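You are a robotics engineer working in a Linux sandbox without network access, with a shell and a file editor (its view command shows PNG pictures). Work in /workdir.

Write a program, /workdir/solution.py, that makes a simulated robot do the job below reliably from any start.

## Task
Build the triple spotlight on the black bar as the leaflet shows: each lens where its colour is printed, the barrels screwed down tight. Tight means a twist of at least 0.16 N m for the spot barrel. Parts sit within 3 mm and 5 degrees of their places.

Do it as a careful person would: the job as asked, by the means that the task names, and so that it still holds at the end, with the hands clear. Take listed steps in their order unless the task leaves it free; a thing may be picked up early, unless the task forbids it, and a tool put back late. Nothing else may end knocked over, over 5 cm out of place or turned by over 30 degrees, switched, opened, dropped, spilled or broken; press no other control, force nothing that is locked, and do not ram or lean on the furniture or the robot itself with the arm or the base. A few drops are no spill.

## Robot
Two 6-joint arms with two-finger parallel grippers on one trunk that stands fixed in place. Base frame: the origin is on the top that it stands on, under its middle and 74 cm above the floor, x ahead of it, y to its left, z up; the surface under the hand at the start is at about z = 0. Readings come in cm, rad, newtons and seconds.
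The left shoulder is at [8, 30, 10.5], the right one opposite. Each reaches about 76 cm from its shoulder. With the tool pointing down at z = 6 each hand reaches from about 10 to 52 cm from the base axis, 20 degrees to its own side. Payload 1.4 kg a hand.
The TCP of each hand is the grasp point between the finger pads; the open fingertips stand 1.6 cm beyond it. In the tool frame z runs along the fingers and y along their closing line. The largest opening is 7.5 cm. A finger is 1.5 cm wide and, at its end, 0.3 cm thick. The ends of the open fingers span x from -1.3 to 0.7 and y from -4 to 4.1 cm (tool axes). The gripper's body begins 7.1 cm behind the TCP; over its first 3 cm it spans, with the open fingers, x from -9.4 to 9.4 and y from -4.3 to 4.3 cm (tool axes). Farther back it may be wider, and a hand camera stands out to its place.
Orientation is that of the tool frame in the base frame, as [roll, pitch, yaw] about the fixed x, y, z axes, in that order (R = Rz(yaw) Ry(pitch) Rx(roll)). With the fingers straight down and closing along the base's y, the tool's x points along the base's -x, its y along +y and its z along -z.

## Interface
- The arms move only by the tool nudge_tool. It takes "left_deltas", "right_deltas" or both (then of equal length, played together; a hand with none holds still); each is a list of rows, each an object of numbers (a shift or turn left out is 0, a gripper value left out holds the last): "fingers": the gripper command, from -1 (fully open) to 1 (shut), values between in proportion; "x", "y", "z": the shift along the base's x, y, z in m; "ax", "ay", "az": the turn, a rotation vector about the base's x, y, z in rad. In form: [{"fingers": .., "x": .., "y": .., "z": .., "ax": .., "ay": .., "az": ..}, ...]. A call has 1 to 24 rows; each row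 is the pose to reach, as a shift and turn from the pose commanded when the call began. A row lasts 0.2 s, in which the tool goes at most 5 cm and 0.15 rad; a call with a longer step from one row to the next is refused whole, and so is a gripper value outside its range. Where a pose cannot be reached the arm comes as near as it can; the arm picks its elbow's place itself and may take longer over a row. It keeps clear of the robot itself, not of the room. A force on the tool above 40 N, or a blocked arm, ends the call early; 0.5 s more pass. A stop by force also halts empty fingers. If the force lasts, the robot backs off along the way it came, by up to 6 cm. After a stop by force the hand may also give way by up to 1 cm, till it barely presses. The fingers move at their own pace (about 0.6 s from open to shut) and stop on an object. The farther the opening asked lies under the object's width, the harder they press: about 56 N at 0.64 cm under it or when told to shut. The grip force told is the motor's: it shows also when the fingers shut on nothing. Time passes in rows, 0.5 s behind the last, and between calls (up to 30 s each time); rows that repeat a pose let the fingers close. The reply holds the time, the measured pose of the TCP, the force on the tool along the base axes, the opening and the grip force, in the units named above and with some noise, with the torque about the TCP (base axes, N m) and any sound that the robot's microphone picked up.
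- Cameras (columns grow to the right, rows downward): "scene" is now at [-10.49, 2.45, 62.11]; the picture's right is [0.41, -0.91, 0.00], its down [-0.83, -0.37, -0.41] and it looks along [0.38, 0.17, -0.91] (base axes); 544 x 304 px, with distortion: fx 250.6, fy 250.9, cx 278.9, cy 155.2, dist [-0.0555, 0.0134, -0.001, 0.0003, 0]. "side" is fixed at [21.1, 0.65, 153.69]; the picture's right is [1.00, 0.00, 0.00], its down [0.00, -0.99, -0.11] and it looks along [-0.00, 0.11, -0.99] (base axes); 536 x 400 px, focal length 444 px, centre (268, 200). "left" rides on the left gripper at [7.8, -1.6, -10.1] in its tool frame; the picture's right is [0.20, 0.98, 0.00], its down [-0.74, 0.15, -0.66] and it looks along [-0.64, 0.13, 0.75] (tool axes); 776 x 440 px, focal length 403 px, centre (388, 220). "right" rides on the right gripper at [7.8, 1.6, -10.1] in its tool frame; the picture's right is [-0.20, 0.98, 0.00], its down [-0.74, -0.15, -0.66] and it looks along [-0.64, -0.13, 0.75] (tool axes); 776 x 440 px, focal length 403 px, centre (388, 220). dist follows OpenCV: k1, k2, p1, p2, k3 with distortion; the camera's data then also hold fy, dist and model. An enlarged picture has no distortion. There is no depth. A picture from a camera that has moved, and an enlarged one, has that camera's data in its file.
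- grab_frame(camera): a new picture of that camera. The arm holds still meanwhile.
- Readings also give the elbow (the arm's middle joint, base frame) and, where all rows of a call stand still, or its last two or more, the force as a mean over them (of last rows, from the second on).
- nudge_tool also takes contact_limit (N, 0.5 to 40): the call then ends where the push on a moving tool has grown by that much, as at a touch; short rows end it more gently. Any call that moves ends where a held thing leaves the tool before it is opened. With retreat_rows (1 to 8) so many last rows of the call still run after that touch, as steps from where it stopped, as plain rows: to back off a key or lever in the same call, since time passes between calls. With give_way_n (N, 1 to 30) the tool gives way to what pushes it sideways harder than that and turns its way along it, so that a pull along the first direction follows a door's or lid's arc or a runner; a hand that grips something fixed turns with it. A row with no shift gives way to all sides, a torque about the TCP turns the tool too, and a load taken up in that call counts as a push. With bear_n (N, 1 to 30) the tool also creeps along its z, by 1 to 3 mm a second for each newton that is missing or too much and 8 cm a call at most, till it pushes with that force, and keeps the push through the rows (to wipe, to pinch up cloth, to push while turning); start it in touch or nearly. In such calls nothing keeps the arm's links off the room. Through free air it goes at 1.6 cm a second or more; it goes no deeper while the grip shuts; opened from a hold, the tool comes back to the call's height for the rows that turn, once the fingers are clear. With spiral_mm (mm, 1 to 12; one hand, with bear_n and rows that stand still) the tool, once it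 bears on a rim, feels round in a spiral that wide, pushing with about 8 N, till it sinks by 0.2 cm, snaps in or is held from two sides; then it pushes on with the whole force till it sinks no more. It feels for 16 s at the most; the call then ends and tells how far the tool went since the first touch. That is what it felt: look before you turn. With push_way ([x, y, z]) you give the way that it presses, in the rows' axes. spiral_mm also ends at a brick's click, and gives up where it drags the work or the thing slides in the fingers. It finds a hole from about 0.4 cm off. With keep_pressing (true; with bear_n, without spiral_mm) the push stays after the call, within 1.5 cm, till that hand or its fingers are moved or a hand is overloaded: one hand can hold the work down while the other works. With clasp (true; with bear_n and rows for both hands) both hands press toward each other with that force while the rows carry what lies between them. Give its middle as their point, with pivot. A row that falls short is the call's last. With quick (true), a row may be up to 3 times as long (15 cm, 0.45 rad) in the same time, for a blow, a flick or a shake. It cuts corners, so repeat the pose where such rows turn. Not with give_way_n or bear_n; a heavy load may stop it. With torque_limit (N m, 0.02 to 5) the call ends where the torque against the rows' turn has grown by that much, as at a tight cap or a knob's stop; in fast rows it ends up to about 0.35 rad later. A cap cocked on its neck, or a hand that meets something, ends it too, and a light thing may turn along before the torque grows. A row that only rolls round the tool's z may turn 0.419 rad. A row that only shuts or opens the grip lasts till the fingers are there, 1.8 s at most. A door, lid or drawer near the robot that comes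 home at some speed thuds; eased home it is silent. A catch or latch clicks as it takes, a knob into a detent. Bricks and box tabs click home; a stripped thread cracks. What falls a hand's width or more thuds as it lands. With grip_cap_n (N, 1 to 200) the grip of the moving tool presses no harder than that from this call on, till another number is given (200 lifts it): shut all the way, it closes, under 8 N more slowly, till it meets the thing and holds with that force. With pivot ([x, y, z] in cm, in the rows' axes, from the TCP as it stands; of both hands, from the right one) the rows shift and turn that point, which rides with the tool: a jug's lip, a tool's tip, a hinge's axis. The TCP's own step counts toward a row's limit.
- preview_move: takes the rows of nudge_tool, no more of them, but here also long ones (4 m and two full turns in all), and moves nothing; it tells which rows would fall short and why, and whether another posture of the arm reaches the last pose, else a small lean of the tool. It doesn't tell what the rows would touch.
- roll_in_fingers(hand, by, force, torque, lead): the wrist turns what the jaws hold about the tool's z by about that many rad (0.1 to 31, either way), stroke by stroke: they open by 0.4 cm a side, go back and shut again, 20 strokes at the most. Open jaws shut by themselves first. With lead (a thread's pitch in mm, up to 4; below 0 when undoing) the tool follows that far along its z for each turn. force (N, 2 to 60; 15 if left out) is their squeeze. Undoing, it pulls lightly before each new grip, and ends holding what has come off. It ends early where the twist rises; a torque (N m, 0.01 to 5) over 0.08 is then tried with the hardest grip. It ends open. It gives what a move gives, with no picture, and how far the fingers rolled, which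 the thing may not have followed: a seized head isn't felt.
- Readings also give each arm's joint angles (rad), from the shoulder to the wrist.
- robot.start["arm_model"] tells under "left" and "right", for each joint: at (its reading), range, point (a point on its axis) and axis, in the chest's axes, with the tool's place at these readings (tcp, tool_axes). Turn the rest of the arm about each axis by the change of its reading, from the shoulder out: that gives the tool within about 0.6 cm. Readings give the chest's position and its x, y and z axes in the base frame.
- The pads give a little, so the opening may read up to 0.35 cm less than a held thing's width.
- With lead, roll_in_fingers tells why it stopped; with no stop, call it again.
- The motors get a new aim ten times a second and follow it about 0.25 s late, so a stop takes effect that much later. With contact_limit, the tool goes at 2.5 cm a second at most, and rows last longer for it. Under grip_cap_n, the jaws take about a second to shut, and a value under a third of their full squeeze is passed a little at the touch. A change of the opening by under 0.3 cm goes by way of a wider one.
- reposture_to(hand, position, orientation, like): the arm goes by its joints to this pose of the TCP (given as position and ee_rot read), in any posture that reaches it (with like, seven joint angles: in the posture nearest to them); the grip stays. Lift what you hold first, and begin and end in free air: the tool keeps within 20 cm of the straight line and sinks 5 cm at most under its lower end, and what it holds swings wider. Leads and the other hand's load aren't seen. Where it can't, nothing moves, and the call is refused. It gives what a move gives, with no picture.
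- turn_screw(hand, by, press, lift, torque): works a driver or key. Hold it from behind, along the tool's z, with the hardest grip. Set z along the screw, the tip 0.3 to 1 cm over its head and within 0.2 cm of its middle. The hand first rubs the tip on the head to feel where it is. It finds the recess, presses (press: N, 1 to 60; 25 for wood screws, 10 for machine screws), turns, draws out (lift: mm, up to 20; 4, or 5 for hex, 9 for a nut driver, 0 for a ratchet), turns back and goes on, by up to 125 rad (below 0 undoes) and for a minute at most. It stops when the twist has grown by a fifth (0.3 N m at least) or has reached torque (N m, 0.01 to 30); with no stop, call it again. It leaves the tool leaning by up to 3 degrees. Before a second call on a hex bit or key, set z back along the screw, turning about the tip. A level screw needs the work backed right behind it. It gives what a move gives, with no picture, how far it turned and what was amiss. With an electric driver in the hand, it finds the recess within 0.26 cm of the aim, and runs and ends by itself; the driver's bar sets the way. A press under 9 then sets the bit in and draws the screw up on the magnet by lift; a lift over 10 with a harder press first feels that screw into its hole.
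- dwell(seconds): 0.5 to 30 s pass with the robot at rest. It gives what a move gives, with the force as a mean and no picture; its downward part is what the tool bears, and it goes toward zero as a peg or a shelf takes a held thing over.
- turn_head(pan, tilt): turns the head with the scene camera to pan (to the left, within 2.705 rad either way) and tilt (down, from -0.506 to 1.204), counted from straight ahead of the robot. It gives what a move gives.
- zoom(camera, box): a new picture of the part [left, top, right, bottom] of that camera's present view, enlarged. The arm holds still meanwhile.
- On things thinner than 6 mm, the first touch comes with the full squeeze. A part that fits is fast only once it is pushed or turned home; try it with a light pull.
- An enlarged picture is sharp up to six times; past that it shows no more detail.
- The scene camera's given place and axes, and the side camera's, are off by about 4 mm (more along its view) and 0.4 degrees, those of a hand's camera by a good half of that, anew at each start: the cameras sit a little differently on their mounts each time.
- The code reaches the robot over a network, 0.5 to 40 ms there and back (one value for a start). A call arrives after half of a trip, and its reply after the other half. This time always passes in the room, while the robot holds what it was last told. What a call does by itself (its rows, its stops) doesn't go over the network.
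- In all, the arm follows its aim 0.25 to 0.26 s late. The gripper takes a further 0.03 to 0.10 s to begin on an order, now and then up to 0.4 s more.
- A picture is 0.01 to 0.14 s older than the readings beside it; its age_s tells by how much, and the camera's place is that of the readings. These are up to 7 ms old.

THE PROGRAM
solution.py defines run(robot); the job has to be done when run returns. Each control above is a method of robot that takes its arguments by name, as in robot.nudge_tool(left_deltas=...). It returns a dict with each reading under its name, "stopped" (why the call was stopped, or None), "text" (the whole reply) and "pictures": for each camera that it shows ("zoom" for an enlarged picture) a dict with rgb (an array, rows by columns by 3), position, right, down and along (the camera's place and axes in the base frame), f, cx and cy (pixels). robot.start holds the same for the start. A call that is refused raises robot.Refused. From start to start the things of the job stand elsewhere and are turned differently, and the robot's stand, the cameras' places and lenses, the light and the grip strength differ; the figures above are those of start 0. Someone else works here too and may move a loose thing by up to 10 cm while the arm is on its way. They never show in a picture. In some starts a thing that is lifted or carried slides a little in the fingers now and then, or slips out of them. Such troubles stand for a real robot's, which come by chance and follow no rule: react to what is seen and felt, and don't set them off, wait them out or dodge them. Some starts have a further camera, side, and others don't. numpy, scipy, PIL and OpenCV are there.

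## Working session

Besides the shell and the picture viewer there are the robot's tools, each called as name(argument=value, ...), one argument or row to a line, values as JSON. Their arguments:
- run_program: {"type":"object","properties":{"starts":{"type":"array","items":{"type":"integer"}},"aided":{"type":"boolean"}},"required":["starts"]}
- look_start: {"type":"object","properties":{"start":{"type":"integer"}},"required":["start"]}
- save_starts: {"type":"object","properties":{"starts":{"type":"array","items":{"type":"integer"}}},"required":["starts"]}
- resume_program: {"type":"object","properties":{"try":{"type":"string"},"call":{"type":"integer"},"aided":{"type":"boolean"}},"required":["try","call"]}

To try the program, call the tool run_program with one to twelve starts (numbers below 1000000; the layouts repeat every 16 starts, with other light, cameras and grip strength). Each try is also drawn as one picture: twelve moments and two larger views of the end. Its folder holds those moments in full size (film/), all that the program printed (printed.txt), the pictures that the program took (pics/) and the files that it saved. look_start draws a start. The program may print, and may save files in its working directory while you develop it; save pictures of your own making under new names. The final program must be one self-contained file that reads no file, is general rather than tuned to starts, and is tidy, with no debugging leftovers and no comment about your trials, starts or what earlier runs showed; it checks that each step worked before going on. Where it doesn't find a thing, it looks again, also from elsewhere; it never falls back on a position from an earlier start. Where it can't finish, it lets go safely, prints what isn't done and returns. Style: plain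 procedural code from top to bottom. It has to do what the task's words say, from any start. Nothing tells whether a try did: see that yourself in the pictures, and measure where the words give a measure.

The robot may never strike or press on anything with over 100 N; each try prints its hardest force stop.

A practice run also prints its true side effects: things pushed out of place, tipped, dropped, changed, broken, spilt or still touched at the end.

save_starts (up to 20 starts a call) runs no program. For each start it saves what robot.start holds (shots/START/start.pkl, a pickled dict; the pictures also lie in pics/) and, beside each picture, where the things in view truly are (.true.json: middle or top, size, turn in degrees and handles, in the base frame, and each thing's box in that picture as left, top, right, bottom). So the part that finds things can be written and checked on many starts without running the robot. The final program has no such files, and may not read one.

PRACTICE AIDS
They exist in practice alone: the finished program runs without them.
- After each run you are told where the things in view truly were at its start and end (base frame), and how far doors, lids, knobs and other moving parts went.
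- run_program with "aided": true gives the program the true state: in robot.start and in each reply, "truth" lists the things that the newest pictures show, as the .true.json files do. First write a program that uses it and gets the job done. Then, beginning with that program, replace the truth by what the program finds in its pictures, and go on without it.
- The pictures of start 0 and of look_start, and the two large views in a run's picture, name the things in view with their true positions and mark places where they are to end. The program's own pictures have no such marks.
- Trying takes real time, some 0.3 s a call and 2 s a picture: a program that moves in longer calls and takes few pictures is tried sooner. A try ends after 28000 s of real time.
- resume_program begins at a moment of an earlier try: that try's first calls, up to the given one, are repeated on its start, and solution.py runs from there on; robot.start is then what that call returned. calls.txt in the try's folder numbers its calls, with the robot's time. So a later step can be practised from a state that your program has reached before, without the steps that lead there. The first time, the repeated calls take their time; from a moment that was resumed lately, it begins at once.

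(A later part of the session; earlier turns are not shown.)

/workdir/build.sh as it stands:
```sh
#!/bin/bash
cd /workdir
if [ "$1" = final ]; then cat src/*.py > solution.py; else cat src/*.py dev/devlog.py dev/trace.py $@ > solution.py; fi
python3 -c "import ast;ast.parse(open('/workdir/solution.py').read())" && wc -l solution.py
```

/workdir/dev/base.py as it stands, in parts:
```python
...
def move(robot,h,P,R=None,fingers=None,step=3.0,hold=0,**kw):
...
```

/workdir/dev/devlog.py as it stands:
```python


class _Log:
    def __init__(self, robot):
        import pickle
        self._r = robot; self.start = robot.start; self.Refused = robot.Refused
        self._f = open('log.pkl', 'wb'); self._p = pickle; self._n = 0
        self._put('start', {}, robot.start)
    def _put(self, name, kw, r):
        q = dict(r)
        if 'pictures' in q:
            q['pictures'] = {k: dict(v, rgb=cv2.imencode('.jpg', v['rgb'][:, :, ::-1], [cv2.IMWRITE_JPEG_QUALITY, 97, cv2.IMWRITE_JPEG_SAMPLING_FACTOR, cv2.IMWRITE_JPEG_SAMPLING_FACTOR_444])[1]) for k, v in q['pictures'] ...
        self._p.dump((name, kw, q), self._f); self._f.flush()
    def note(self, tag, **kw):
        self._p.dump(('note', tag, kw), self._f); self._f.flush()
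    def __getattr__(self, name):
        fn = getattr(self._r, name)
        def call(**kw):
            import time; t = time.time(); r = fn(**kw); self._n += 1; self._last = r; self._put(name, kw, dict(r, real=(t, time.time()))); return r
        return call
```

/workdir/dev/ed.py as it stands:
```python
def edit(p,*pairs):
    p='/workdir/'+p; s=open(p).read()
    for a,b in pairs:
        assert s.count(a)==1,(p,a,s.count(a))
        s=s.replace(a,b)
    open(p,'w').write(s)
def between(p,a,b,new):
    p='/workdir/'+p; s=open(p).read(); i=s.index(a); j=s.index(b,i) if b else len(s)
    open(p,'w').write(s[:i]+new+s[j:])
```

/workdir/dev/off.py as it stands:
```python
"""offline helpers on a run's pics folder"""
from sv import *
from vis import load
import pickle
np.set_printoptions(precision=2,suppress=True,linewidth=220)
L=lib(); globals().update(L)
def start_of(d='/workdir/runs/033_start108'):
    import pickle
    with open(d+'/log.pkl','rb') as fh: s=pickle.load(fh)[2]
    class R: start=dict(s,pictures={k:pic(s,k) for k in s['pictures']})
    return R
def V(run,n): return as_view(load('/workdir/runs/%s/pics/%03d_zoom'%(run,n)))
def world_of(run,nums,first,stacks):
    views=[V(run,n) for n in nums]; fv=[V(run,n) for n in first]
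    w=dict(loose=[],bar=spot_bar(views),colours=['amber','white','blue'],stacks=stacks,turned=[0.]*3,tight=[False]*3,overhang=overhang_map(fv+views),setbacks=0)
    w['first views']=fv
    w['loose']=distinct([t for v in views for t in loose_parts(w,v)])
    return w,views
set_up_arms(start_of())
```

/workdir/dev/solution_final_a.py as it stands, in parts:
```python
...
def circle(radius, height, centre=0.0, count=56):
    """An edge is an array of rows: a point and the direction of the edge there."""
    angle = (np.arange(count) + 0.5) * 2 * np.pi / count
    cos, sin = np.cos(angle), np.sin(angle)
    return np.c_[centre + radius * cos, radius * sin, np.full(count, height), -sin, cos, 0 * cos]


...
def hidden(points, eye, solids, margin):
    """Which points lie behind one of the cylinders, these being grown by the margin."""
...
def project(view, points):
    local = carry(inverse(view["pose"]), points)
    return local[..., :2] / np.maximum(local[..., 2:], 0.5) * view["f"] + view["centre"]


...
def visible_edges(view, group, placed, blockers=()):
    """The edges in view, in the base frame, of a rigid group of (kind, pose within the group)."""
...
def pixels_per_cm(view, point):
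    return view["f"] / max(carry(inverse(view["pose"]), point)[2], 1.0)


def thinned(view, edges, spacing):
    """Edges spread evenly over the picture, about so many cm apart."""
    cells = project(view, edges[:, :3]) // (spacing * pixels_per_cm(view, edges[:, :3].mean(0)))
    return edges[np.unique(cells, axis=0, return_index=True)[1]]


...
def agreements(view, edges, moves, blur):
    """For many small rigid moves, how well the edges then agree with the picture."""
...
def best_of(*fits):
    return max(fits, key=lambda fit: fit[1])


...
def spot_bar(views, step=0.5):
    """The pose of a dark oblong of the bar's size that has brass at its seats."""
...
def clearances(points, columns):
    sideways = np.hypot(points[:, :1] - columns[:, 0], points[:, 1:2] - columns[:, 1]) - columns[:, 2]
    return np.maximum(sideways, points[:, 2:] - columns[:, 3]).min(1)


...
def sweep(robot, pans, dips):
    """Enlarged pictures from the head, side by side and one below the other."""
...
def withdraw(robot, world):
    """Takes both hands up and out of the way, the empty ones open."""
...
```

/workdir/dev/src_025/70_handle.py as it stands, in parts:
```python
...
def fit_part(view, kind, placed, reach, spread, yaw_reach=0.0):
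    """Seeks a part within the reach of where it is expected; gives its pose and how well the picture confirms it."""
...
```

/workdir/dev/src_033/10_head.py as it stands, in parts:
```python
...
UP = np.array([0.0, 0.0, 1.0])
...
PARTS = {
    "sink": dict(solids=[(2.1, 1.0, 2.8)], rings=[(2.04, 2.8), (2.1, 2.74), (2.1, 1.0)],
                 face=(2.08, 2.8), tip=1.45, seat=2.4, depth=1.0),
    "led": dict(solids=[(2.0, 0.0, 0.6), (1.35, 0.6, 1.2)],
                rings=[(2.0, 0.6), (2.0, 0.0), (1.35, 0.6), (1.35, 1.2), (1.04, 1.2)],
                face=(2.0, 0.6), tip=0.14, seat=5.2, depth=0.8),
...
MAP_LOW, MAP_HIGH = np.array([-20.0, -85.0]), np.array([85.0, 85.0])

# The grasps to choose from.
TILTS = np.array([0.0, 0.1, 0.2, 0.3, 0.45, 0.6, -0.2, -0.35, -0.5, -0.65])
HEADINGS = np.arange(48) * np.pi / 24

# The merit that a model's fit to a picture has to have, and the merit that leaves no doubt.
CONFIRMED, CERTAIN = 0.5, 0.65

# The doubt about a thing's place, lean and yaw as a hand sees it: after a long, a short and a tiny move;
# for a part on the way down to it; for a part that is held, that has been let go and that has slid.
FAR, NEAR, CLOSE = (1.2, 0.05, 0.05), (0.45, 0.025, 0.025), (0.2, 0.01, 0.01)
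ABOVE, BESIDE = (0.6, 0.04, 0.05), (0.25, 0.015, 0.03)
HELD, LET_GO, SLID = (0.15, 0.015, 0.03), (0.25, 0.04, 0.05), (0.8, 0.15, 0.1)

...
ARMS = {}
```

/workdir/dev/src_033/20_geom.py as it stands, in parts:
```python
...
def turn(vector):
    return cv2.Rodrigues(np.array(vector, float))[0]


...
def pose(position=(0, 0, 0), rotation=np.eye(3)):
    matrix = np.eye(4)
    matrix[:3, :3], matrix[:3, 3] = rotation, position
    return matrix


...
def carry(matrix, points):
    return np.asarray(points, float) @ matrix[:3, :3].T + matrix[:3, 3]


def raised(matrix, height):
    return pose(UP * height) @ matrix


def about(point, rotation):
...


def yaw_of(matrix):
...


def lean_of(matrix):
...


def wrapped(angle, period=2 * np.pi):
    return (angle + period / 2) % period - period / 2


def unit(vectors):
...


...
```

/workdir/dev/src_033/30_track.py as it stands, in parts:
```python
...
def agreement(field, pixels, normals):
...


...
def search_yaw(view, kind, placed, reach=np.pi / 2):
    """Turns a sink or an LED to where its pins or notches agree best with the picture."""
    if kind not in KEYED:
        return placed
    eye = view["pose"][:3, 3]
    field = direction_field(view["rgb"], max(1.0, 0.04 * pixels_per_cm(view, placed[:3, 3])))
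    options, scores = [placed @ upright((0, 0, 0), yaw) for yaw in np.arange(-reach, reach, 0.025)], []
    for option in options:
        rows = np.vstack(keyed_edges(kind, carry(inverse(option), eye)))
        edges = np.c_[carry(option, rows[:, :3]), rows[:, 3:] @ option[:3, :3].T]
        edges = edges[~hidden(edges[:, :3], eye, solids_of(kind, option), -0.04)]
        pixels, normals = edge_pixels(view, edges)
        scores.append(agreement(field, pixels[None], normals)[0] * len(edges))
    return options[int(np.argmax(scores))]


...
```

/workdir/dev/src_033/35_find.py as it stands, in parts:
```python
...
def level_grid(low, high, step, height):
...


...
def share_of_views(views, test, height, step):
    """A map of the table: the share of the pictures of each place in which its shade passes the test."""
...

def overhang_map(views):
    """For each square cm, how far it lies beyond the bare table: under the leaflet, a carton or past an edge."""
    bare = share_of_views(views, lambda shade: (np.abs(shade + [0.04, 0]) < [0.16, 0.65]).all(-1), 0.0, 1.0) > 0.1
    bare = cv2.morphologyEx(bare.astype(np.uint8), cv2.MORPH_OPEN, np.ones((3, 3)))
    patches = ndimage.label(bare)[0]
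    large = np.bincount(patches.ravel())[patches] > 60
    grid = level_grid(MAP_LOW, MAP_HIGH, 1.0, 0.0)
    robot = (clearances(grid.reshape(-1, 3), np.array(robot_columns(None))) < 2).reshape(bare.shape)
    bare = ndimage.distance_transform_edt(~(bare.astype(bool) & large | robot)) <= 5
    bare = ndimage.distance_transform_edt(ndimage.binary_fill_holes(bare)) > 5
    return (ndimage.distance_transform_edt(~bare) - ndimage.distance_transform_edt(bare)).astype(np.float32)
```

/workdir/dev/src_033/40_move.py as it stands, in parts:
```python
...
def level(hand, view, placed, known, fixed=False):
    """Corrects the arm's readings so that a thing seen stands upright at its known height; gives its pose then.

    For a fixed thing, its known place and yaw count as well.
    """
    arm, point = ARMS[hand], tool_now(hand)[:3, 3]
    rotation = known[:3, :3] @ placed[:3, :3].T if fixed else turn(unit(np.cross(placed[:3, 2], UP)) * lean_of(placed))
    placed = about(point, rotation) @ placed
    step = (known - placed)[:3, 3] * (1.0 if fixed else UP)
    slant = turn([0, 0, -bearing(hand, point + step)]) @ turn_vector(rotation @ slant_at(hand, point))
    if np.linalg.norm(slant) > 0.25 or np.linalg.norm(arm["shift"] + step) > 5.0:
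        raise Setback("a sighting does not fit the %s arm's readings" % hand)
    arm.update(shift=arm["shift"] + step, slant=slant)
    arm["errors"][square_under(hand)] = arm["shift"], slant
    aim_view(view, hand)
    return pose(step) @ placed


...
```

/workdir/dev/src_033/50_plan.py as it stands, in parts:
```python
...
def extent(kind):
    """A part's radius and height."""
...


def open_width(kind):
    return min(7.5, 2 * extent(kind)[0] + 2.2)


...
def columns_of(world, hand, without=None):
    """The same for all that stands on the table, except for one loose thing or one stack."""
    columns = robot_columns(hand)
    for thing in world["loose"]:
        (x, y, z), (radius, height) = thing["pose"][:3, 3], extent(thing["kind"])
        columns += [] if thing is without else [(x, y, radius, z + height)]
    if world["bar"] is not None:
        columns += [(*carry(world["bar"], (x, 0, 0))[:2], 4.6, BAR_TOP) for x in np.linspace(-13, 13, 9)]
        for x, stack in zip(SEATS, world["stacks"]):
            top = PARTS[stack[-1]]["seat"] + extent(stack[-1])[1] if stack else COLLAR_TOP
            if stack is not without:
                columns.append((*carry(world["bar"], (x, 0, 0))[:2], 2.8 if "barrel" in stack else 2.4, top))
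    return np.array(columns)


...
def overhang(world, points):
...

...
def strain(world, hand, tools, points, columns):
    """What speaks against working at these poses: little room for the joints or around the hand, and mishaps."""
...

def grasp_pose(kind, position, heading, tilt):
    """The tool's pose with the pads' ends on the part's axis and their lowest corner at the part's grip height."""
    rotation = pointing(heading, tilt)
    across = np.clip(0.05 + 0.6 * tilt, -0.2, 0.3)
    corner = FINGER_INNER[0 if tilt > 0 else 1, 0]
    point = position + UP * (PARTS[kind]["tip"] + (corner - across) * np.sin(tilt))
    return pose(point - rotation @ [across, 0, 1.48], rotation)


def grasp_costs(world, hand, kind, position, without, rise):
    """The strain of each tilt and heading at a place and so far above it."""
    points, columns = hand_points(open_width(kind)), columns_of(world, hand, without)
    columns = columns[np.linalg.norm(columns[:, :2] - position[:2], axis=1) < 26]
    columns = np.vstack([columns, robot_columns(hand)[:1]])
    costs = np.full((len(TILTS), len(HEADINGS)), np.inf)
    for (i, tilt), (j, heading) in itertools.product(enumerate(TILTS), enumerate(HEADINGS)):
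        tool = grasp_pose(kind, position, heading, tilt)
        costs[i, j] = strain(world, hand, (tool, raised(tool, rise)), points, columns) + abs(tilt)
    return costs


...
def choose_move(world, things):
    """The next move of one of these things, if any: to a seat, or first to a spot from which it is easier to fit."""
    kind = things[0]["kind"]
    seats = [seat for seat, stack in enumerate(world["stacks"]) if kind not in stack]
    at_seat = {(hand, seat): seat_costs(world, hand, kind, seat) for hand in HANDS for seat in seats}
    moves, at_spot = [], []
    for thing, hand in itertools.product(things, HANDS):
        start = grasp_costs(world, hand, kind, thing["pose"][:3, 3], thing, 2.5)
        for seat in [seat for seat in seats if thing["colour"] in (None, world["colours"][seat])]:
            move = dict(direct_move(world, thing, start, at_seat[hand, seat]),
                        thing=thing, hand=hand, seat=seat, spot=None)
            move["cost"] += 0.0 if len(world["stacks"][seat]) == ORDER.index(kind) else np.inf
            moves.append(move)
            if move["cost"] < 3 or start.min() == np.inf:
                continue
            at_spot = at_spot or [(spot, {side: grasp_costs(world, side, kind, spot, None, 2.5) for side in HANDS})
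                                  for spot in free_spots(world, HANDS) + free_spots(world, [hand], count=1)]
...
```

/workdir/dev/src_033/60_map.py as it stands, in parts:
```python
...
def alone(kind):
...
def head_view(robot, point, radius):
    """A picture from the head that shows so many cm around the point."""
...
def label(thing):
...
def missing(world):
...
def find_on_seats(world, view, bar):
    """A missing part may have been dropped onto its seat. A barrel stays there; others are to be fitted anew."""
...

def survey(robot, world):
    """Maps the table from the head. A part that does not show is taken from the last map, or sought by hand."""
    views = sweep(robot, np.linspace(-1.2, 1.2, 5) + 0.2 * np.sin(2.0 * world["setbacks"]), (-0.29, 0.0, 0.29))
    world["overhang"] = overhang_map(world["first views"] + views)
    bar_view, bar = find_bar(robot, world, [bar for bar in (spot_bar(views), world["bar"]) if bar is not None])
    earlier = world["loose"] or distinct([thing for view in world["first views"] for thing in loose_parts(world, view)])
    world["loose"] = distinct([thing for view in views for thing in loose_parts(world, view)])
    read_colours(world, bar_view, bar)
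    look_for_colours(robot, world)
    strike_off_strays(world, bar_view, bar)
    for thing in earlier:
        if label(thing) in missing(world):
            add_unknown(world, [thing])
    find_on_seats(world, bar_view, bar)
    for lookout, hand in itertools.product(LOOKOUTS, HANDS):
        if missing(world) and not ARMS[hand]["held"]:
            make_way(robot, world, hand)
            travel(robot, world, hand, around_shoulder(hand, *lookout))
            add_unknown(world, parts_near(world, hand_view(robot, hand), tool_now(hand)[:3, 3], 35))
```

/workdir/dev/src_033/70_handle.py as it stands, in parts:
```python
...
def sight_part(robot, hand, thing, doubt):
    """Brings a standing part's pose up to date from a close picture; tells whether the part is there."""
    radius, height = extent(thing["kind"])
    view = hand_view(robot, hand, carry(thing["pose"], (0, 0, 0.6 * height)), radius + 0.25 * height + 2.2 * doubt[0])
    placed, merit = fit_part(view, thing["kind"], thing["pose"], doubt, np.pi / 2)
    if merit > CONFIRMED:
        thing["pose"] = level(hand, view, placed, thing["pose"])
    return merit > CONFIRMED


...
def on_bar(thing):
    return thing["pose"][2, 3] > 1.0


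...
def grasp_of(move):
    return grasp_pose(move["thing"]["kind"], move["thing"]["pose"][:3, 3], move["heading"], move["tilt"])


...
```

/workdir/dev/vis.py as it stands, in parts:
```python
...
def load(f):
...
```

View /tmp/a.png

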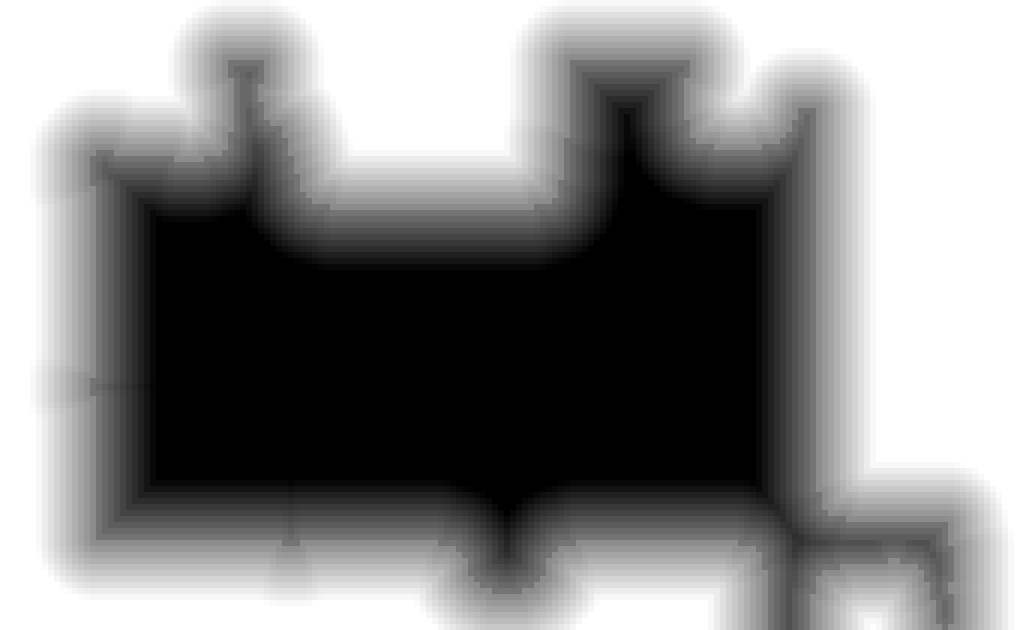

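```bash
cd /workdir/dev; cat ed.py; cp -r ../src src_034; python3 - <<'E'
from ed import *
edit('src/10_head.py',
("""# The grasps to choose from.
TILTS = np.array([0.0, 0.1, 0.2, 0.3, 0.45, 0.6, -0.2, -0.35, -0.5, -0.65])
HEADINGS = np.arange(48) * np.pi / 24
""","""# The grasps to choose from.
TILTS = np.array([0.0, 0.1, 0.2, 0.3, 0.45, 0.6, 0.72, -0.2, -0.35, -0.5, -0.65])
HEADINGS = np.arange(48) * np.pi / 24

# The parts that are tall enough to fall over, and how far they may then lean.
TALL, LEANS = ("sink", "cup", "barrel"), (0.45, 0.73, 1.01, 1.29, 1.57)
"""),
("""# for a part on the way down to it; for a part that is held, that has been let go and that has slid.
""","""# for a part on the way down to it or fallen over; for a part that is held, that has been let go and that has slid.
"""),
("""ABOVE, BESIDE = (0.6, 0.04, 0.05), (0.25, 0.015, 0.03)
""","""ABOVE, BESIDE, FALLEN = (0.6, 0.04, 0.05), (0.25, 0.015, 0.03), (0.25, 0.12, 0.12)
"""))
edit('src/20_geom.py',
("""def wrapped(""","""def lean_vector(matrix):
    \"\"\"The shortest turn that takes the vertical to a pose's axis.\"\"\"
    return unit(np.cross(UP, matrix[:3, 2])) * lean_of(matrix)


def wrapped("""))
edit('src/40_move.py',
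("""    \"\"\"Corrects the arm's readings so that a thing seen stands upright at its known height; gives its pose then.
""","""    \"\"\"Corrects the arm's readings so that a thing seen has its known lean and height; gives its pose then.
"""),
("""    rotation = known[:3, :3] @ placed[:3, :3].T if fixed else turn(unit(np.cross(placed[:3, 2], UP)) * lean_of(placed))
""","""    rotation = turn(unit(lean_vector(placed)) * (lean_of(known) - lean_of(placed)))
    rotation = known[:3, :3] @ placed[:3, :3].T if fixed else rotation
"""))
edit('src/50_plan.py',
("""def open_width(kind):""","""def middle_of(thing):
    return carry(thing["pose"], (0, 0, extent(thing["kind"])[1] / 2))


def has_fallen(thing):
    return lean_of(thing["pose"]) > 0.2


def open_width(kind):"""),
("""        (x, y, z), (radius, height) = thing["pose"][:3, 3], extent(thing["kind"])
        columns += [] if thing is without else [(x, y, radius, z + height)]
""","""        (x, y, z), (radius, height) = middle_of(thing), extent(thing["kind"])
        if has_fallen(thing):
            radius, height = np.hypot(radius, height / 2), 2.2 * radius
        columns += [] if thing is without else [(x, y, radius, z + height / 2)]
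"""),
("""def grasp_pose(kind, position, heading, tilt):
    \"\"\"The tool's pose with the pads' ends on the part's axis and their lowest corner at the part's grip height.\"\"\"
""","""def grasp_pose(kind, position, heading, tilt, lean=(0, 0, 0)):
    \"\"\"The tool's pose with the pads' ends on the part's axis and their lowest corner at the part's grip height.

    Where the part leans, the whole grasp leans with it.
    \"\"\"
"""),
("""    return pose(point - rotation @ [across, 0, 1.48], rotation)
""","""    return about(position, turn(lean)) @ pose(point - rotation @ [across, 0, 1.48], rotation)
"""),
("""def grasp_costs(world, hand, kind, position, without, rise):
    \"\"\"The strain of each tilt and heading at a place and so far above it.\"\"\"
""","""def grasp_costs(world, hand, kind, position, without, rise, lean=(0, 0, 0)):
    \"\"\"The strain of each tilt and heading at a place and so far above it, for level jaws that clear the table.\"\"\"
"""),
("""        tool = grasp_pose(kind, position, heading, tilt)
        costs[i, j] = strain(world, hand, (tool, raised(tool, rise)), points, columns) + abs(tilt)
""","""        tool = grasp_pose(kind, position, heading, tilt, lean)
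        if abs(tool[2, 1]) < 0.2 and (carry(tool, points)[:, 2] + 0.1 * points[:, 2]).min() > 0:
            awkward = np.arccos(min(1.0, -tool[2, 2])) + 3 * abs(tool[2, 1])
            costs[i, j] = strain(world, hand, (tool, raised(tool, rise)), points, columns) + awkward
"""),
("""        start = grasp_costs(world, hand, kind, thing["pose"][:3, 3], thing, 2.5)
""","""        start = grasp_costs(world, hand, kind, thing["pose"][:3, 3], thing, 2.5, lean_vector(thing["pose"]))
"""))
edit('src/35_find.py',
("""def overhang_map(views):""","""def lying(kind, place, heading, lean):
    \"\"\"The pose of a part that leans toward the heading, its middle over the place and its rim on the table.\"\"\"
    radius, bottom, top = PARTS[kind]["solids"][0]
    rotation = turn([0, 0, heading]) @ turn([0, lean, 0])
    middle = np.r_[place[:2], (top - bottom) / 2 * np.cos(lean) + radius * np.sin(lean)]
    return pose(middle - rotation @ UP * (bottom + top) / 2, rotation)


def fit_fallen(view, kind, place):
    \"\"\"The best pose of a part that has fallen over near a place, and its merit.\"\"\"
    shifts = np.array([pose(shift) for shift in level_grid((-2, -2), (2.1, 2.1), 0.2, 0.0).reshape(-1, 3)])
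    options = []
    for lean, heading in itertools.product(LEANS, HEADINGS[::2]):
        guess = lying(kind, place, heading, lean)
        edges = visible_edges(view, alone(kind), guess)
        if len(edges) > 20:
            scores = agreements(view, thinned(view, edges, 0.2), shifts, 0.12)
            options.append((shifts[scores.argmax()] @ guess, scores.max()))
    options = sorted(options, key=lambda option: -option[1])[:12]
    return best_of((None, 0.0), *[fit_part(view, kind, guess, FALLEN, np.pi / 2) for guess, _ in options])


def overhang_map(views):"""))
edit('src/60_map.py',
("""def survey(robot, world):""","""def odd_places(world, views, step=0.5):
    \"\"\"The middles of the patches on the table, as large as a part, that the map does not account for.\"\"\"
    grid = level_grid(MAP_LOW, MAP_HIGH, step, 2.0)
    odd = share_of_views(views, lambda shade: shade[..., 0] < -0.2, 2.0, step) > 0.4
    known = [(pose((x, y, 0)), radius, 0.0, top) for x, y, radius, top in columns_of(world, None) if top < 12]
    odd[odd] = ~hidden(grid[odd], views[len(views) // 2]["pose"][:3, 3], known, 0.6)
    patches, count = ndimage.label(ndimage.binary_opening(ndimage.binary_closing(odd)))
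    places = [grid[patches == patch] for patch in range(1, count + 1)]
    places = [patch.mean(0) for patch in sorted(places, key=len, reverse=True) if 4 < len(patch) * step ** 2 < 70]
    return [place for place in places if overhang(world, place[None])[0] < 0]


def look_for_fallen(robot, world, views):
    for place in odd_places(world, views):
        kinds = [kind for kind in TALL if (kind, None) in missing(world)]
        if kinds:
            view = head_view(robot, place, 6.5)
            placed, merit, kind = best_of(*[(*fit_fallen(view, kind, place), kind) for kind in kinds])
            if merit > CERTAIN:
                world["loose"].append(dict(kind=kind, colour=None, pose=placed, relays=0))


def survey(robot, world):"""),
("""    find_on_seats(world, bar_view, bar)
    for lookout""","""    find_on_seats(world, bar_view, bar)
    look_for_fallen(robot, world, views)
    for lookout"""))
edit('src/70_handle.py',
("""    \"\"\"Brings a standing part's pose up to date from a close picture; tells whether the part is there.\"\"\"
    radius, height = extent(thing["kind"])
""","""    \"\"\"Brings a part's pose up to date from a close picture; tells whether the part is there.\"\"\"
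    radius, height = extent(thing["kind"])
    doubt = np.maximum(doubt, FALLEN) if has_fallen(thing) else doubt
"""),
("""    return thing["pose"][2, 3] > 1.0
""","""    return thing["pose"][2, 3] > 1.0 and not has_fallen(thing)
"""),
("""    return grasp_pose(move["thing"]["kind"], move["thing"]["pose"][:3, 3], move["heading"], move["tilt"])
""","""    kind, placed = move["thing"]["kind"], move["thing"]["pose"]
    return grasp_pose(kind, placed[:3, 3], move["heading"], move["tilt"], lean_vector(placed))
"""))
E
cat > f2.py <<'E'
from off import *
import time
run='034_start306'
w,views=world_of(run,[155,156,157,159,160,161,163,164,165,167,168,169,171,172,173],[2,3,5,6],[[],['sink'],['sink']])
print(w['bar'][:3,3],yaw_of(w['bar']),[(t['kind'],t['pose'][:2,3].round(1).tolist()) for t in w['loose']])
P=odd_places(w,views); print(np.array(P))
ims=[]
for n in (164,165,209,220,224):
    v=V(run,n); t0=time.time()
    for kind in ('sink','cup'):
        T,m=fit_fallen(v,kind,np.array([22.2,-4.6,2]))
        print(n,kind,m,carry(T,(0,0,1.8)),lean_of(T),np.degrees(np.arctan2(T[1,2],T[0,2])),np.degrees(yaw_of(T)),time.time()-t0)
        if kind=='sink':
            c=project(v,carry(T,(0,0,1.8))); r=4*pixels_per_cm(v,T[:3,3]); M=np.array([[200/r,0,200-c[0]*200/r],[0,200/r,200-c[1]*200/r]])
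            im=cv2.warpAffine(v['rgb'][:,:,::-1].copy(),M,(400,400),flags=cv2.INTER_CUBIC)
            for q in project(v,visible_edges(v,alone(kind),T)[:,:3]): cv2.circle(im,tuple((M@np.r_[q-0.5,1]).round().astype(int).tolist()),1,(0,0,255),-1)
            ims.append(im)
cv2.imwrite('/tmp/a.png',cv2.hconcat(ims))
w,views=world_of('034_start300',[143,144,145,147,148,149,151,152,153,155,156,157,159,160,161],[2,3,5,6],[['sink'],[],['sink']])
print(odd_places(w,views))
for p in ((64.9,38.7,0),(67,38.7,0),(69,38.7,0)):
  for sl in (0,0.1,-0.05,-0.1):
    ARMS['left']['slant']=np.array([0,sl,0.])
    c=grasp_costs(w,'left','sink',np.array(p,float),None,2.5); print(p,sl,c.min(1))
E
python3 f2.py
```

```text
def edit(p,*pairs):
    p='/workdir/'+p; s=open(p).read()
    for a,b in pairs:
        assert s.count(a)==1,(p,a,s.count(a))
        s=s.replace(a,b)
    open(p,'w').write(s)
def between(p,a,b,new):
    p='/workdir/'+p; s=open(p).read(); i=s.index(a); j=s.index(b,i) if b else len(s)
    open(p,'w').write(s[:i]+new+s[j:])
[37.   0.5  0. ] 1.16 [('barrel', [13.9, -12.0]), ('lens', [20.5, -24.2]), ('barrel', [39.8, -30.6]), ('barrel', [45.5, -47.0]), ('lens', [28.9, -24.9]), ('lens', [43.8, -23.0]), ('led', [16.3, 16.1]), ('led', [34.1, 38.7]), ('led', [45.5, 40.7]), ('cup', [42.7, 22.1]), ('cup', [33.8, 24.8]), ('cup', [33.7, 46.2])]
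[[ 42.9  -22.7    2.  ]
 [ 20.16 -23.78   2.  ]
 [ 43.97  40.03   2.  ]
 [ 32.93  37.91   2.  ]
 [ 15.59  15.97   2.  ]
 [ 20.36  -4.36   2.  ]
 [ 42.62 -44.21   2.  ]]
164 sink 0.7956232870527086 [21.33 -4.61  1.98] 0.7291307986452095 -13.174126462083288 66.40836384794297 7.75929856300354
164 cup 0.7501621792257204 [21.53 -4.64  2.37] 0.7217630736630956 -14.343160591913522 -14.834136329839598 13.649658441543579
165 sink 0.8808394762807816 [21.2  -4.78  1.92] 0.7318944333624586 -12.026604213813027 -102.0413432656199 4.9603283405303955
165 cup 0.7767656520363954 [21.42 -4.94  2.42] 0.7277022641451644 -11.835035176307386 -14.195022932021846 10.493131875991821
209 sink 0.777672816124459 [22.29 -2.9   1.92] 0.6725748091205912 -23.05399939963662 -105.45655847097821 7.685555696487427
209 cup 0.6200365503322476 [22.7  -3.03  2.3 ] 0.7254310808244553 -27.194140059061265 -29.292776136867353 15.628133296966553Traceback (most recent call last):
  File "/workdir/dev/f2.py", line 11, in <module>
    T,m=fit_fallen(v,kind,np.array([22.2,-4.6,2]))
        ~~~~~~~~~~^^^^^^^^^^^^^^^^^^^^^^^^^^^^^^^^
  File "<string>", line 701, in fit_fallen
  File "<string>", line 539, in fit_part
  File "<string>", line 473, in search_yaw
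  File "<string>", line 408, in agreement
  File "<string>", line 342, in sample
cv2.error: OpenCV(4.12.0) /io/opencv/modules/imgproc/src/imgwarp.cpp:1703: error: (-215:Assertion failed) !_map1.empty() in function 'remap'
```

View /tmp/a.png

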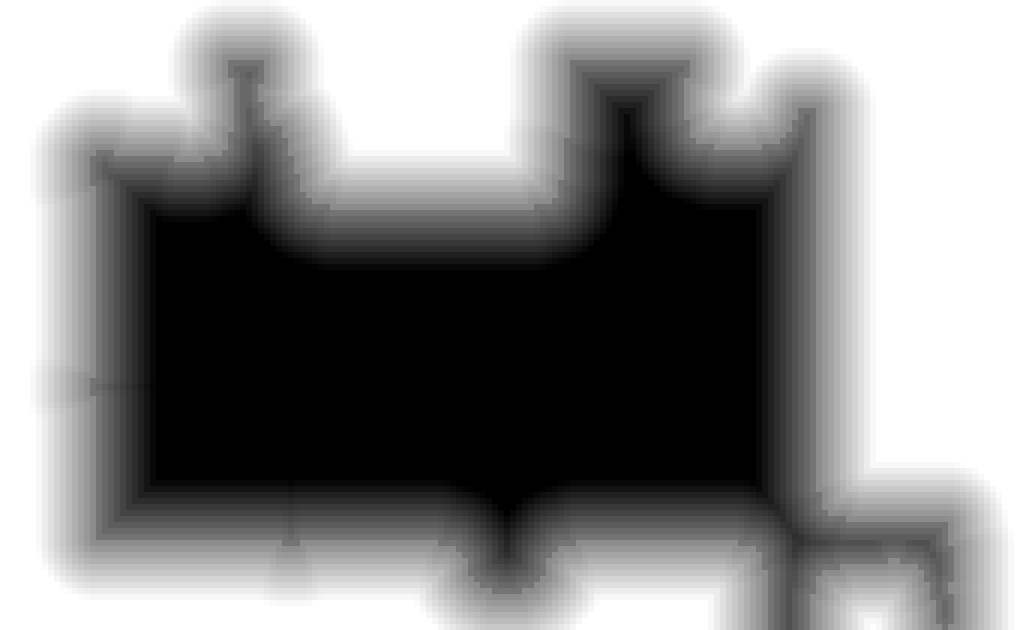

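```bash
cd /workdir/dev; python3 - <<'E'
from ed import *
edit('src/30_track.py',
("""        scores.append(agreement(field, pixels[None], normals)[0] * len(edges))
""","""        scores.append(agreement(field, pixels[None], normals)[0] * len(edges) if len(edges) else 0.0)
"""))
between('src/60_map.py','def odd_places','def survey(','''def odd_places(world, views, step=0.5):
    """Where the head sees something grey on the table, as large as a part, that the map does not account for."""
    grid, eye = level_grid(MAP_LOW, MAP_HIGH, step, 0.0), views[len(views) // 2]["pose"][:3, 3]
    columns = columns_of(world, None)
    odd = share_of_views(views, lambda shade: shade[..., 0] < -0.2, 0.0, step) > 0.4
    odd[odd] = ~hidden(grid[odd], eye, [(pose((x, y, 0)), r, 0.0, top) for x, y, r, top in columns if top < 12], 0.6)
    patches, count = ndimage.label(ndimage.binary_opening(ndimage.binary_closing(odd)))
    patches = sorted([grid[patches == patch] for patch in range(1, count + 1)], key=len, reverse=True)
    places = [(patch + (eye - patch) * 2.2 / eye[2]).mean(0) for patch in patches if 4 < len(patch) * step ** 2 < 80]
    return [place for place in places if overhang(world, place[None])[0] < 0 < clearances(place[None], columns)[0]]


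def look_for_fallen(robot, world, views):
    for place in odd_places(world, views):
        kinds = [kind for kind in TALL if (kind, None) in missing(world)]
        if kinds:
            view = head_view(robot, place, 6.5)
            placed, merit, kind = best_of(*[(*fit_fallen(view, kind, place), kind) for kind in kinds])
            if merit > CERTAIN and lean_of(placed) > 0.3:
                world["loose"].append(dict(kind=kind, colour=None, pose=placed, relays=0))


''')
edit('src/60_map.py',("""    look_for_fallen(robot, world, views)
    for lookout""","""    if world["setbacks"]:
        look_for_fallen(robot, world, views)
    for lookout"""))
E
python3 f2.py
cat > f3.py <<'E'
from off import *
import os
for d in sorted(glob.glob('/workdir/runs/034_*')):
    run=os.path.basename(d); nums=sorted(int(f[-12:-9]) for f in glob.glob(d+'/pics/???_zoom.png'))
    head=[n for n in nums if n<60 and load('%s/pics/%03d_zoom'%(d,n))['position'][2]>50]
    w,views=world_of(run,head[4:19],head[:4],[[],[],[]])
    P=odd_places(w,views); out=[]
    for p in P:
        v=min(views,key=lambda v:np.linalg.norm((project(v,p)-v['centre'])/[1.8,1]))
        out.append((p[:2].round(0).tolist(),[(k,round(m,2),round(lean_of(T),2)) for k in TALL for T,m in [fit_fallen(v,k,p)] if m>0.5]))
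    print(run,len(w['loose']),out,flush=True)
E
timeout 500 python3 f3.py
```

```text
[37.   0.5  0. ] 1.16 [('barrel', [13.9, -12.0]), ('lens', [20.5, -24.2]), ('barrel', [39.8, -30.6]), ('barrel', [45.5, -47.0]), ('lens', [28.9, -24.9]), ('lens', [43.8, -23.0]), ('led', [16.3, 16.1]), ('led', [34.1, 38.7]), ('led', [45.5, 40.7]), ('cup', [42.7, 22.1]), ('cup', [33.8, 24.8]), ('cup', [33.7, 46.2])]
[[20.26 -4.3   2.2 ]]
164 sink 0.7956232870527086 [21.33 -4.61  1.98] 0.7291307986452095 -13.174126462083288 66.40836384794297 6.771196126937866
164 cup 0.7501621792257204 [21.53 -4.64  2.37] 0.7217630736630956 -14.343160591913522 -14.834136329839598 10.897593259811401
165 sink 0.8808394762807816 [21.2  -4.78  1.92] 0.7318944333624586 -12.026604213813027 -102.0413432656199 5.6285998821258545
165 cup 0.7767656520363954 [21.42 -4.94  2.42] 0.7277022641451644 -11.835035176307386 -14.195022932021846 10.47885012626648
209 sink 0.777672816124459 [22.29 -2.9   1.92] 0.6725748091205912 -23.05399939963662 -105.45655847097821 9.117851257324219
209 cup 0.6200365503322476 [22.7  -3.03  2.3 ] 0.7254310808244553 -27.194140059061265 -29.292776136867353 15.779948711395264
220 sink 0.7022832320790956 [22.6  -5.69  2.  ] 0.7555492553206739 76.08361117799109 2.602822291165854 9.240106582641602
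220 cup 0.5886598858941664 [22.79 -4.96  2.59] 0.7197291064372332 108.2103287725702 105.80347369822017 16.691649436950684
224 sink 0.8009126333928439 [22.81 -3.64  1.97] 0.6608753493239958 -13.727809553431745 -101.29517002971593 8.930358171463013
224 cup 0.5687784035967293 [23.36 -3.75  2.16] 0.45288218672371666 -16.802603072293678 -15.186468984336205 17.603727340698242
[]
(64.9, 38.7, 0) 0 [  inf   inf   inf   inf   inf 11.96 10.66   inf   inf   inf   inf]
(64.9, 38.7, 0) 0.1 [  inf   inf   inf   inf   inf 10.73 10.17   inf   inf   inf 12.57]
(64.9, 38.7, 0) -0.05 [  inf   inf   inf   inf   inf   inf 10.96   inf   inf   inf   inf]
(64.9, 38.7, 0) -0.1 [  inf   inf   inf   inf   inf   inf 11.34   inf   inf   inf   inf]
(67, 38.7, 0) 0 [  inf   inf   inf   inf   inf   inf 10.87   inf   inf   inf   inf]
(67, 38.7, 0) 0.1 [  inf   inf   inf   inf   inf 11.25 10.44   inf   inf   inf   inf]
(67, 38.7, 0) -0.05 [  inf   inf   inf   inf   inf   inf 12.21   inf   inf   inf   inf]
(67, 38.7, 0) -0.1 [inf inf inf inf inf inf inf inf inf inf inf]
(69, 38.7, 0) 0 [inf inf inf inf inf inf inf inf inf inf inf]
(69, 38.7, 0) 0.1 [  inf   inf   inf   inf   inf   inf 11.44   inf   inf   inf   inf]
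(69, 38.7, 0) -0.05 [inf inf inf inf inf inf inf inf inf inf inf]
(69, 38.7, 0) -0.1 [inf inf inf inf inf inf inf inf inf inf inf]
034_start300 15 []
034_start301 11 []
034_start302 14 []
034_start303 14 []
034_start304 13 []
034_start305 14 []
034_start306 15 []
034_start307 14 []
034_start312 14 []
034_start313 13 []
034_start314 13 []
034_start315 14 [([-17.0, -47.0], [])]
```

View /tmp/a.png

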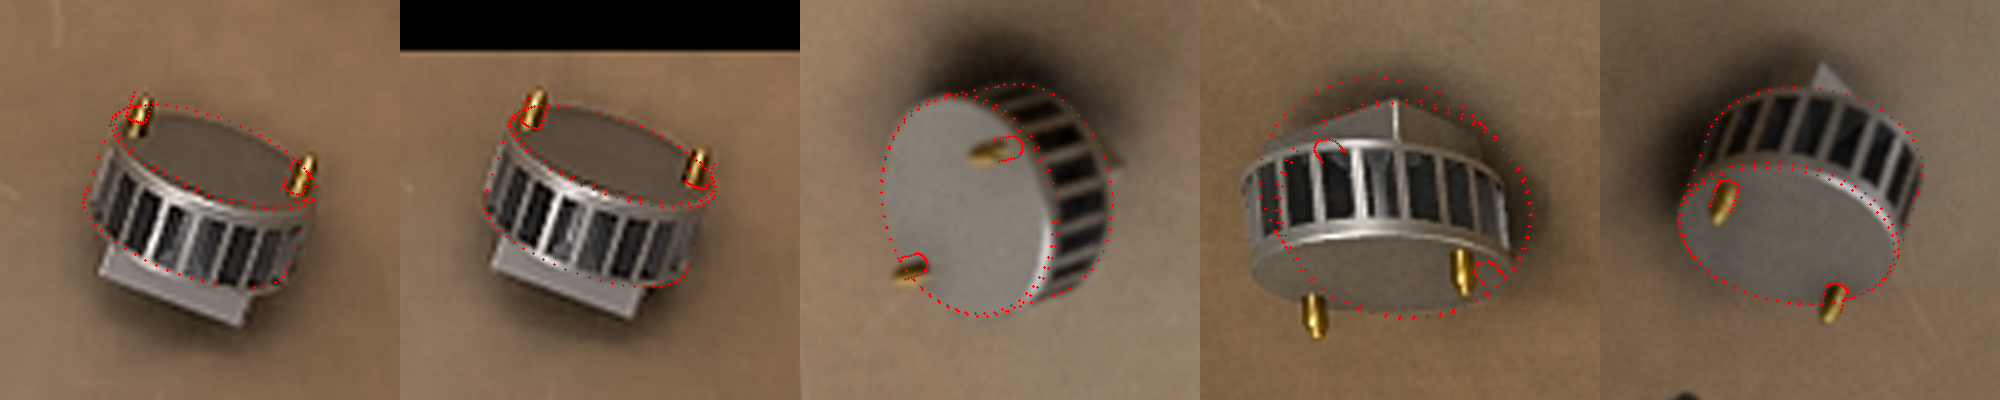

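```bash
cd /workdir; python3 - <<'E'
import sys; sys.path.insert(0,'dev')
import pickle
s=pickle.load(open('runs/033_start108/log.pkl','rb'))[2]
print({h:s['arm_model'][h]['point'][:2] for h in ('left','right')}, s['chest position'])
open('dev/p35.py','w').write('''

# ---- probe: resume with two sinks fitted
class _Done(BaseException): pass
_run1, _survey1, _next1 = run, survey, next_step
def survey(robot, world):
    if not world.get('preset'):
        world['preset'] = True; world['setbacks'] = 1
        bar = spot_bar(sweep(robot, (0.0,), (-0.29, 0.0, 0.29)))
        world['stacks'][:] = [[], ['sink'], ['sink']] if bar[0, 3] > 34 else [['sink'], [], ['sink']]
    return _survey1(robot, world)
def next_step(robot, world):
    if all(world['stacks']): withdraw(robot, world); raise _Done()
    return _next1(robot, world)
class _R:
    def __init__(self, robot):
        self._r = robot; self.start = dict(robot.start, arm_model=%r)
        self.start['pictures'] = {c: robot.grab_frame(camera=c)['pictures'][c] for c in ('scene', 'left', 'right')}
    def __getattr__(self, n): return getattr(self._r, n)
def run(robot):
    try: _run1(_R(robot))
    except _Done: print('probe done')
''' % {h:dict(point=[list(map(float,p)) for p in s['arm_model'][h]['point'][:2]]) for h in ('left','right')})
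E
./build.sh dev/p35.py
```

```text
{'left': [[6.0, 30.0, -4.09], [8.0, 29.98, 0.0]], 'right': [[6.0, -30.0, -4.09], [8.0, -29.97, 0.0]]} [0.0, 0.02, 10.5]
2073 solution.py
```

resume_program(
  try="034_start306",
  call=127,
  aided=true,
)

```text
start 306: the program ran to its end; ended at 424 s after 131 calls; force stops 0; side effects: none; picture: runs/035_start306/film.png
truly, at the start (base frame, cm): ceiling bar middle [38.9, 0.9, 1.7], turned 67.0 degrees; heat sink middle [25.1, 34.8, 1.8], turned 173.0 degrees; led module middle [46.4, 41.6, 0.6], turned 156.0 degrees; reflector cup middle [34.5, 47.2, 1.2], turned 93.0 degrees; amber lens middle [29.7, -25.5, 0.6], turned 163.0 degrees; heat sink middle [17.9, 34.4, 1.8], turned 153.0 degrees; led module middle [35.0, 39.6, 0.6], turned -14.0 degrees; reflector cup middle [34.7, 25.2, 1.2], turned -96.0 degrees; white lens middle [21.5, -24.6, 0.6], turned 24.0 degrees; heat sink middle [26.1, 43.4, 1.8], turned -49.0 degrees; led module middle [17.1, 16.7, 0.6], turned -167.0 degrees; reflector cup middle [43.5, 22.8, 1.2], turned 164.0 degrees; blue lens middle [45.2, -23.4, 0.6], turned 59.0 degrees; spot barrel middle [41.3, -31.1, 3.5], turned 173.0 degrees; spot barrel middle [14.9, -12.3, 3.5], turned 96.0 degrees; spot barrel middle [47.1, -47.6, 3.5], turned -21.0 degrees
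truly, at the end (base frame, cm): ceiling bar middle [38.9, 0.9, 1.7], turned 67.0 degrees; heat sink middle [42.8, 10.1, 4.2], turned 67.0 degrees; led module middle [46.4, 41.6, 0.6], turned 156.0 degrees; reflector cup middle [34.5, 47.2, 1.2], turned 93.0 degrees; amber lens middle [29.7, -25.5, 0.6], turned 163.0 degrees; heat sink middle [35.0, -8.3, 4.2], turned 68.0 degrees; led module middle [35.0, 39.6, 0.6], turned -14.0 degrees; reflector cup middle [34.7, 25.2, 1.2], turned -96.0 degrees; white lens middle [21.5, -24.6, 0.6], turned 24.0 degrees; heat sink middle [38.9, 0.9, 4.2], turned 67.0 degrees; led module middle [17.1, 16.7, 0.6], turned -167.0 degrees; reflector cup middle [43.5, 22.8, 1.2], turned 164.0 degrees; blue lens middle [45.2, -23.4, 0.6], turned 59.0 degrees; spot barrel middle [41.3, -31.1, 3.5], turned 173.0 degrees; spot barrel middle [14.9, -12.3, 3.5], turned 96.0 degrees; spot barrel middle [47.1, -47.6, 3.5], turned -21.0 degrees
Looking again, as a sink is no longer where it was.
probe done
```

resume_program(
  try="034_start300",
  call=116,
  aided=true,
)

```text
start 300: the program ran to its end; ended at 410 s after 123 calls; force stops 0; side effects: none; picture: runs/036_start300/film.png
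truly, at the start (base frame, cm): ceiling bar middle [30.2, 3.6, 1.7], turned -83.0 degrees; heat sink middle [40.5, 43.6, 1.8], turned -80.0 degrees; led module middle [9.2, 15.4, 0.6], turned -141.0 degrees; reflector cup middle [37.9, 32.5, 1.2], turned 90.0 degrees; amber lens middle [37.0, -31.2, 0.6], turned -106.0 degrees; heat sink middle [55.7, 38.7, 1.8], turned -114.0 degrees; led module middle [15.2, 55.6, 0.6], turned 97.0 degrees; reflector cup middle [41.6, 10.5, 1.2], turned 171.0 degrees; white lens middle [44.4, -15.2, 0.6], turned 159.0 degrees; heat sink middle [30.5, 26.8, 1.8], turned -53.0 degrees; led module middle [26.4, 40.4, 0.6], turned -100.0 degrees; reflector cup middle [40.7, 23.9, 1.2], turned -164.0 degrees; blue lens middle [41.6, -5.2, 0.6], turned -25.0 degrees; spot barrel middle [52.9, -26.4, 3.5], turned -3.0 degrees; spot barrel middle [27.2, -21.7, 3.5], turned -154.0 degrees; spot barrel middle [12.8, -4.0, 3.5], turned 9.0 degrees
truly, at the end (base frame, cm): ceiling bar middle [30.2, 3.6, 1.7], turned -83.0 degrees; heat sink middle [29.1, 13.6, 4.2], turned -83.0 degrees; led module middle [9.2, 15.4, 0.6], turned -141.0 degrees; reflector cup middle [37.9, 32.5, 1.2], turned 90.0 degrees; amber lens middle [37.0, -31.2, 0.6], turned -106.0 degrees; heat sink middle [30.2, 3.6, 4.2], turned -84.0 degrees; led module middle [15.2, 55.6, 0.6], turned 97.0 degrees; reflector cup middle [41.6, 10.5, 1.2], turned 171.0 degrees; white lens middle [44.4, -15.2, 0.6], turned 159.0 degrees; heat sink middle [31.4, -6.4, 4.2], turned 97.0 degrees; led module middle [26.4, 40.4, 0.6], turned -100.0 degrees; reflector cup middle [40.7, 23.9, 1.2], turned -164.0 degrees; blue lens middle [41.6, -5.2, 0.6], turned -25.0 degrees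; spot barrel middle [52.9, -26.4, 3.5], turned -3.0 degrees; spot barrel middle [27.2, -21.7, 3.5], turned -154.0 degrees; spot barrel middle [12.8, -4.0, 3.5], turned 9.0 degrees
probe done
```

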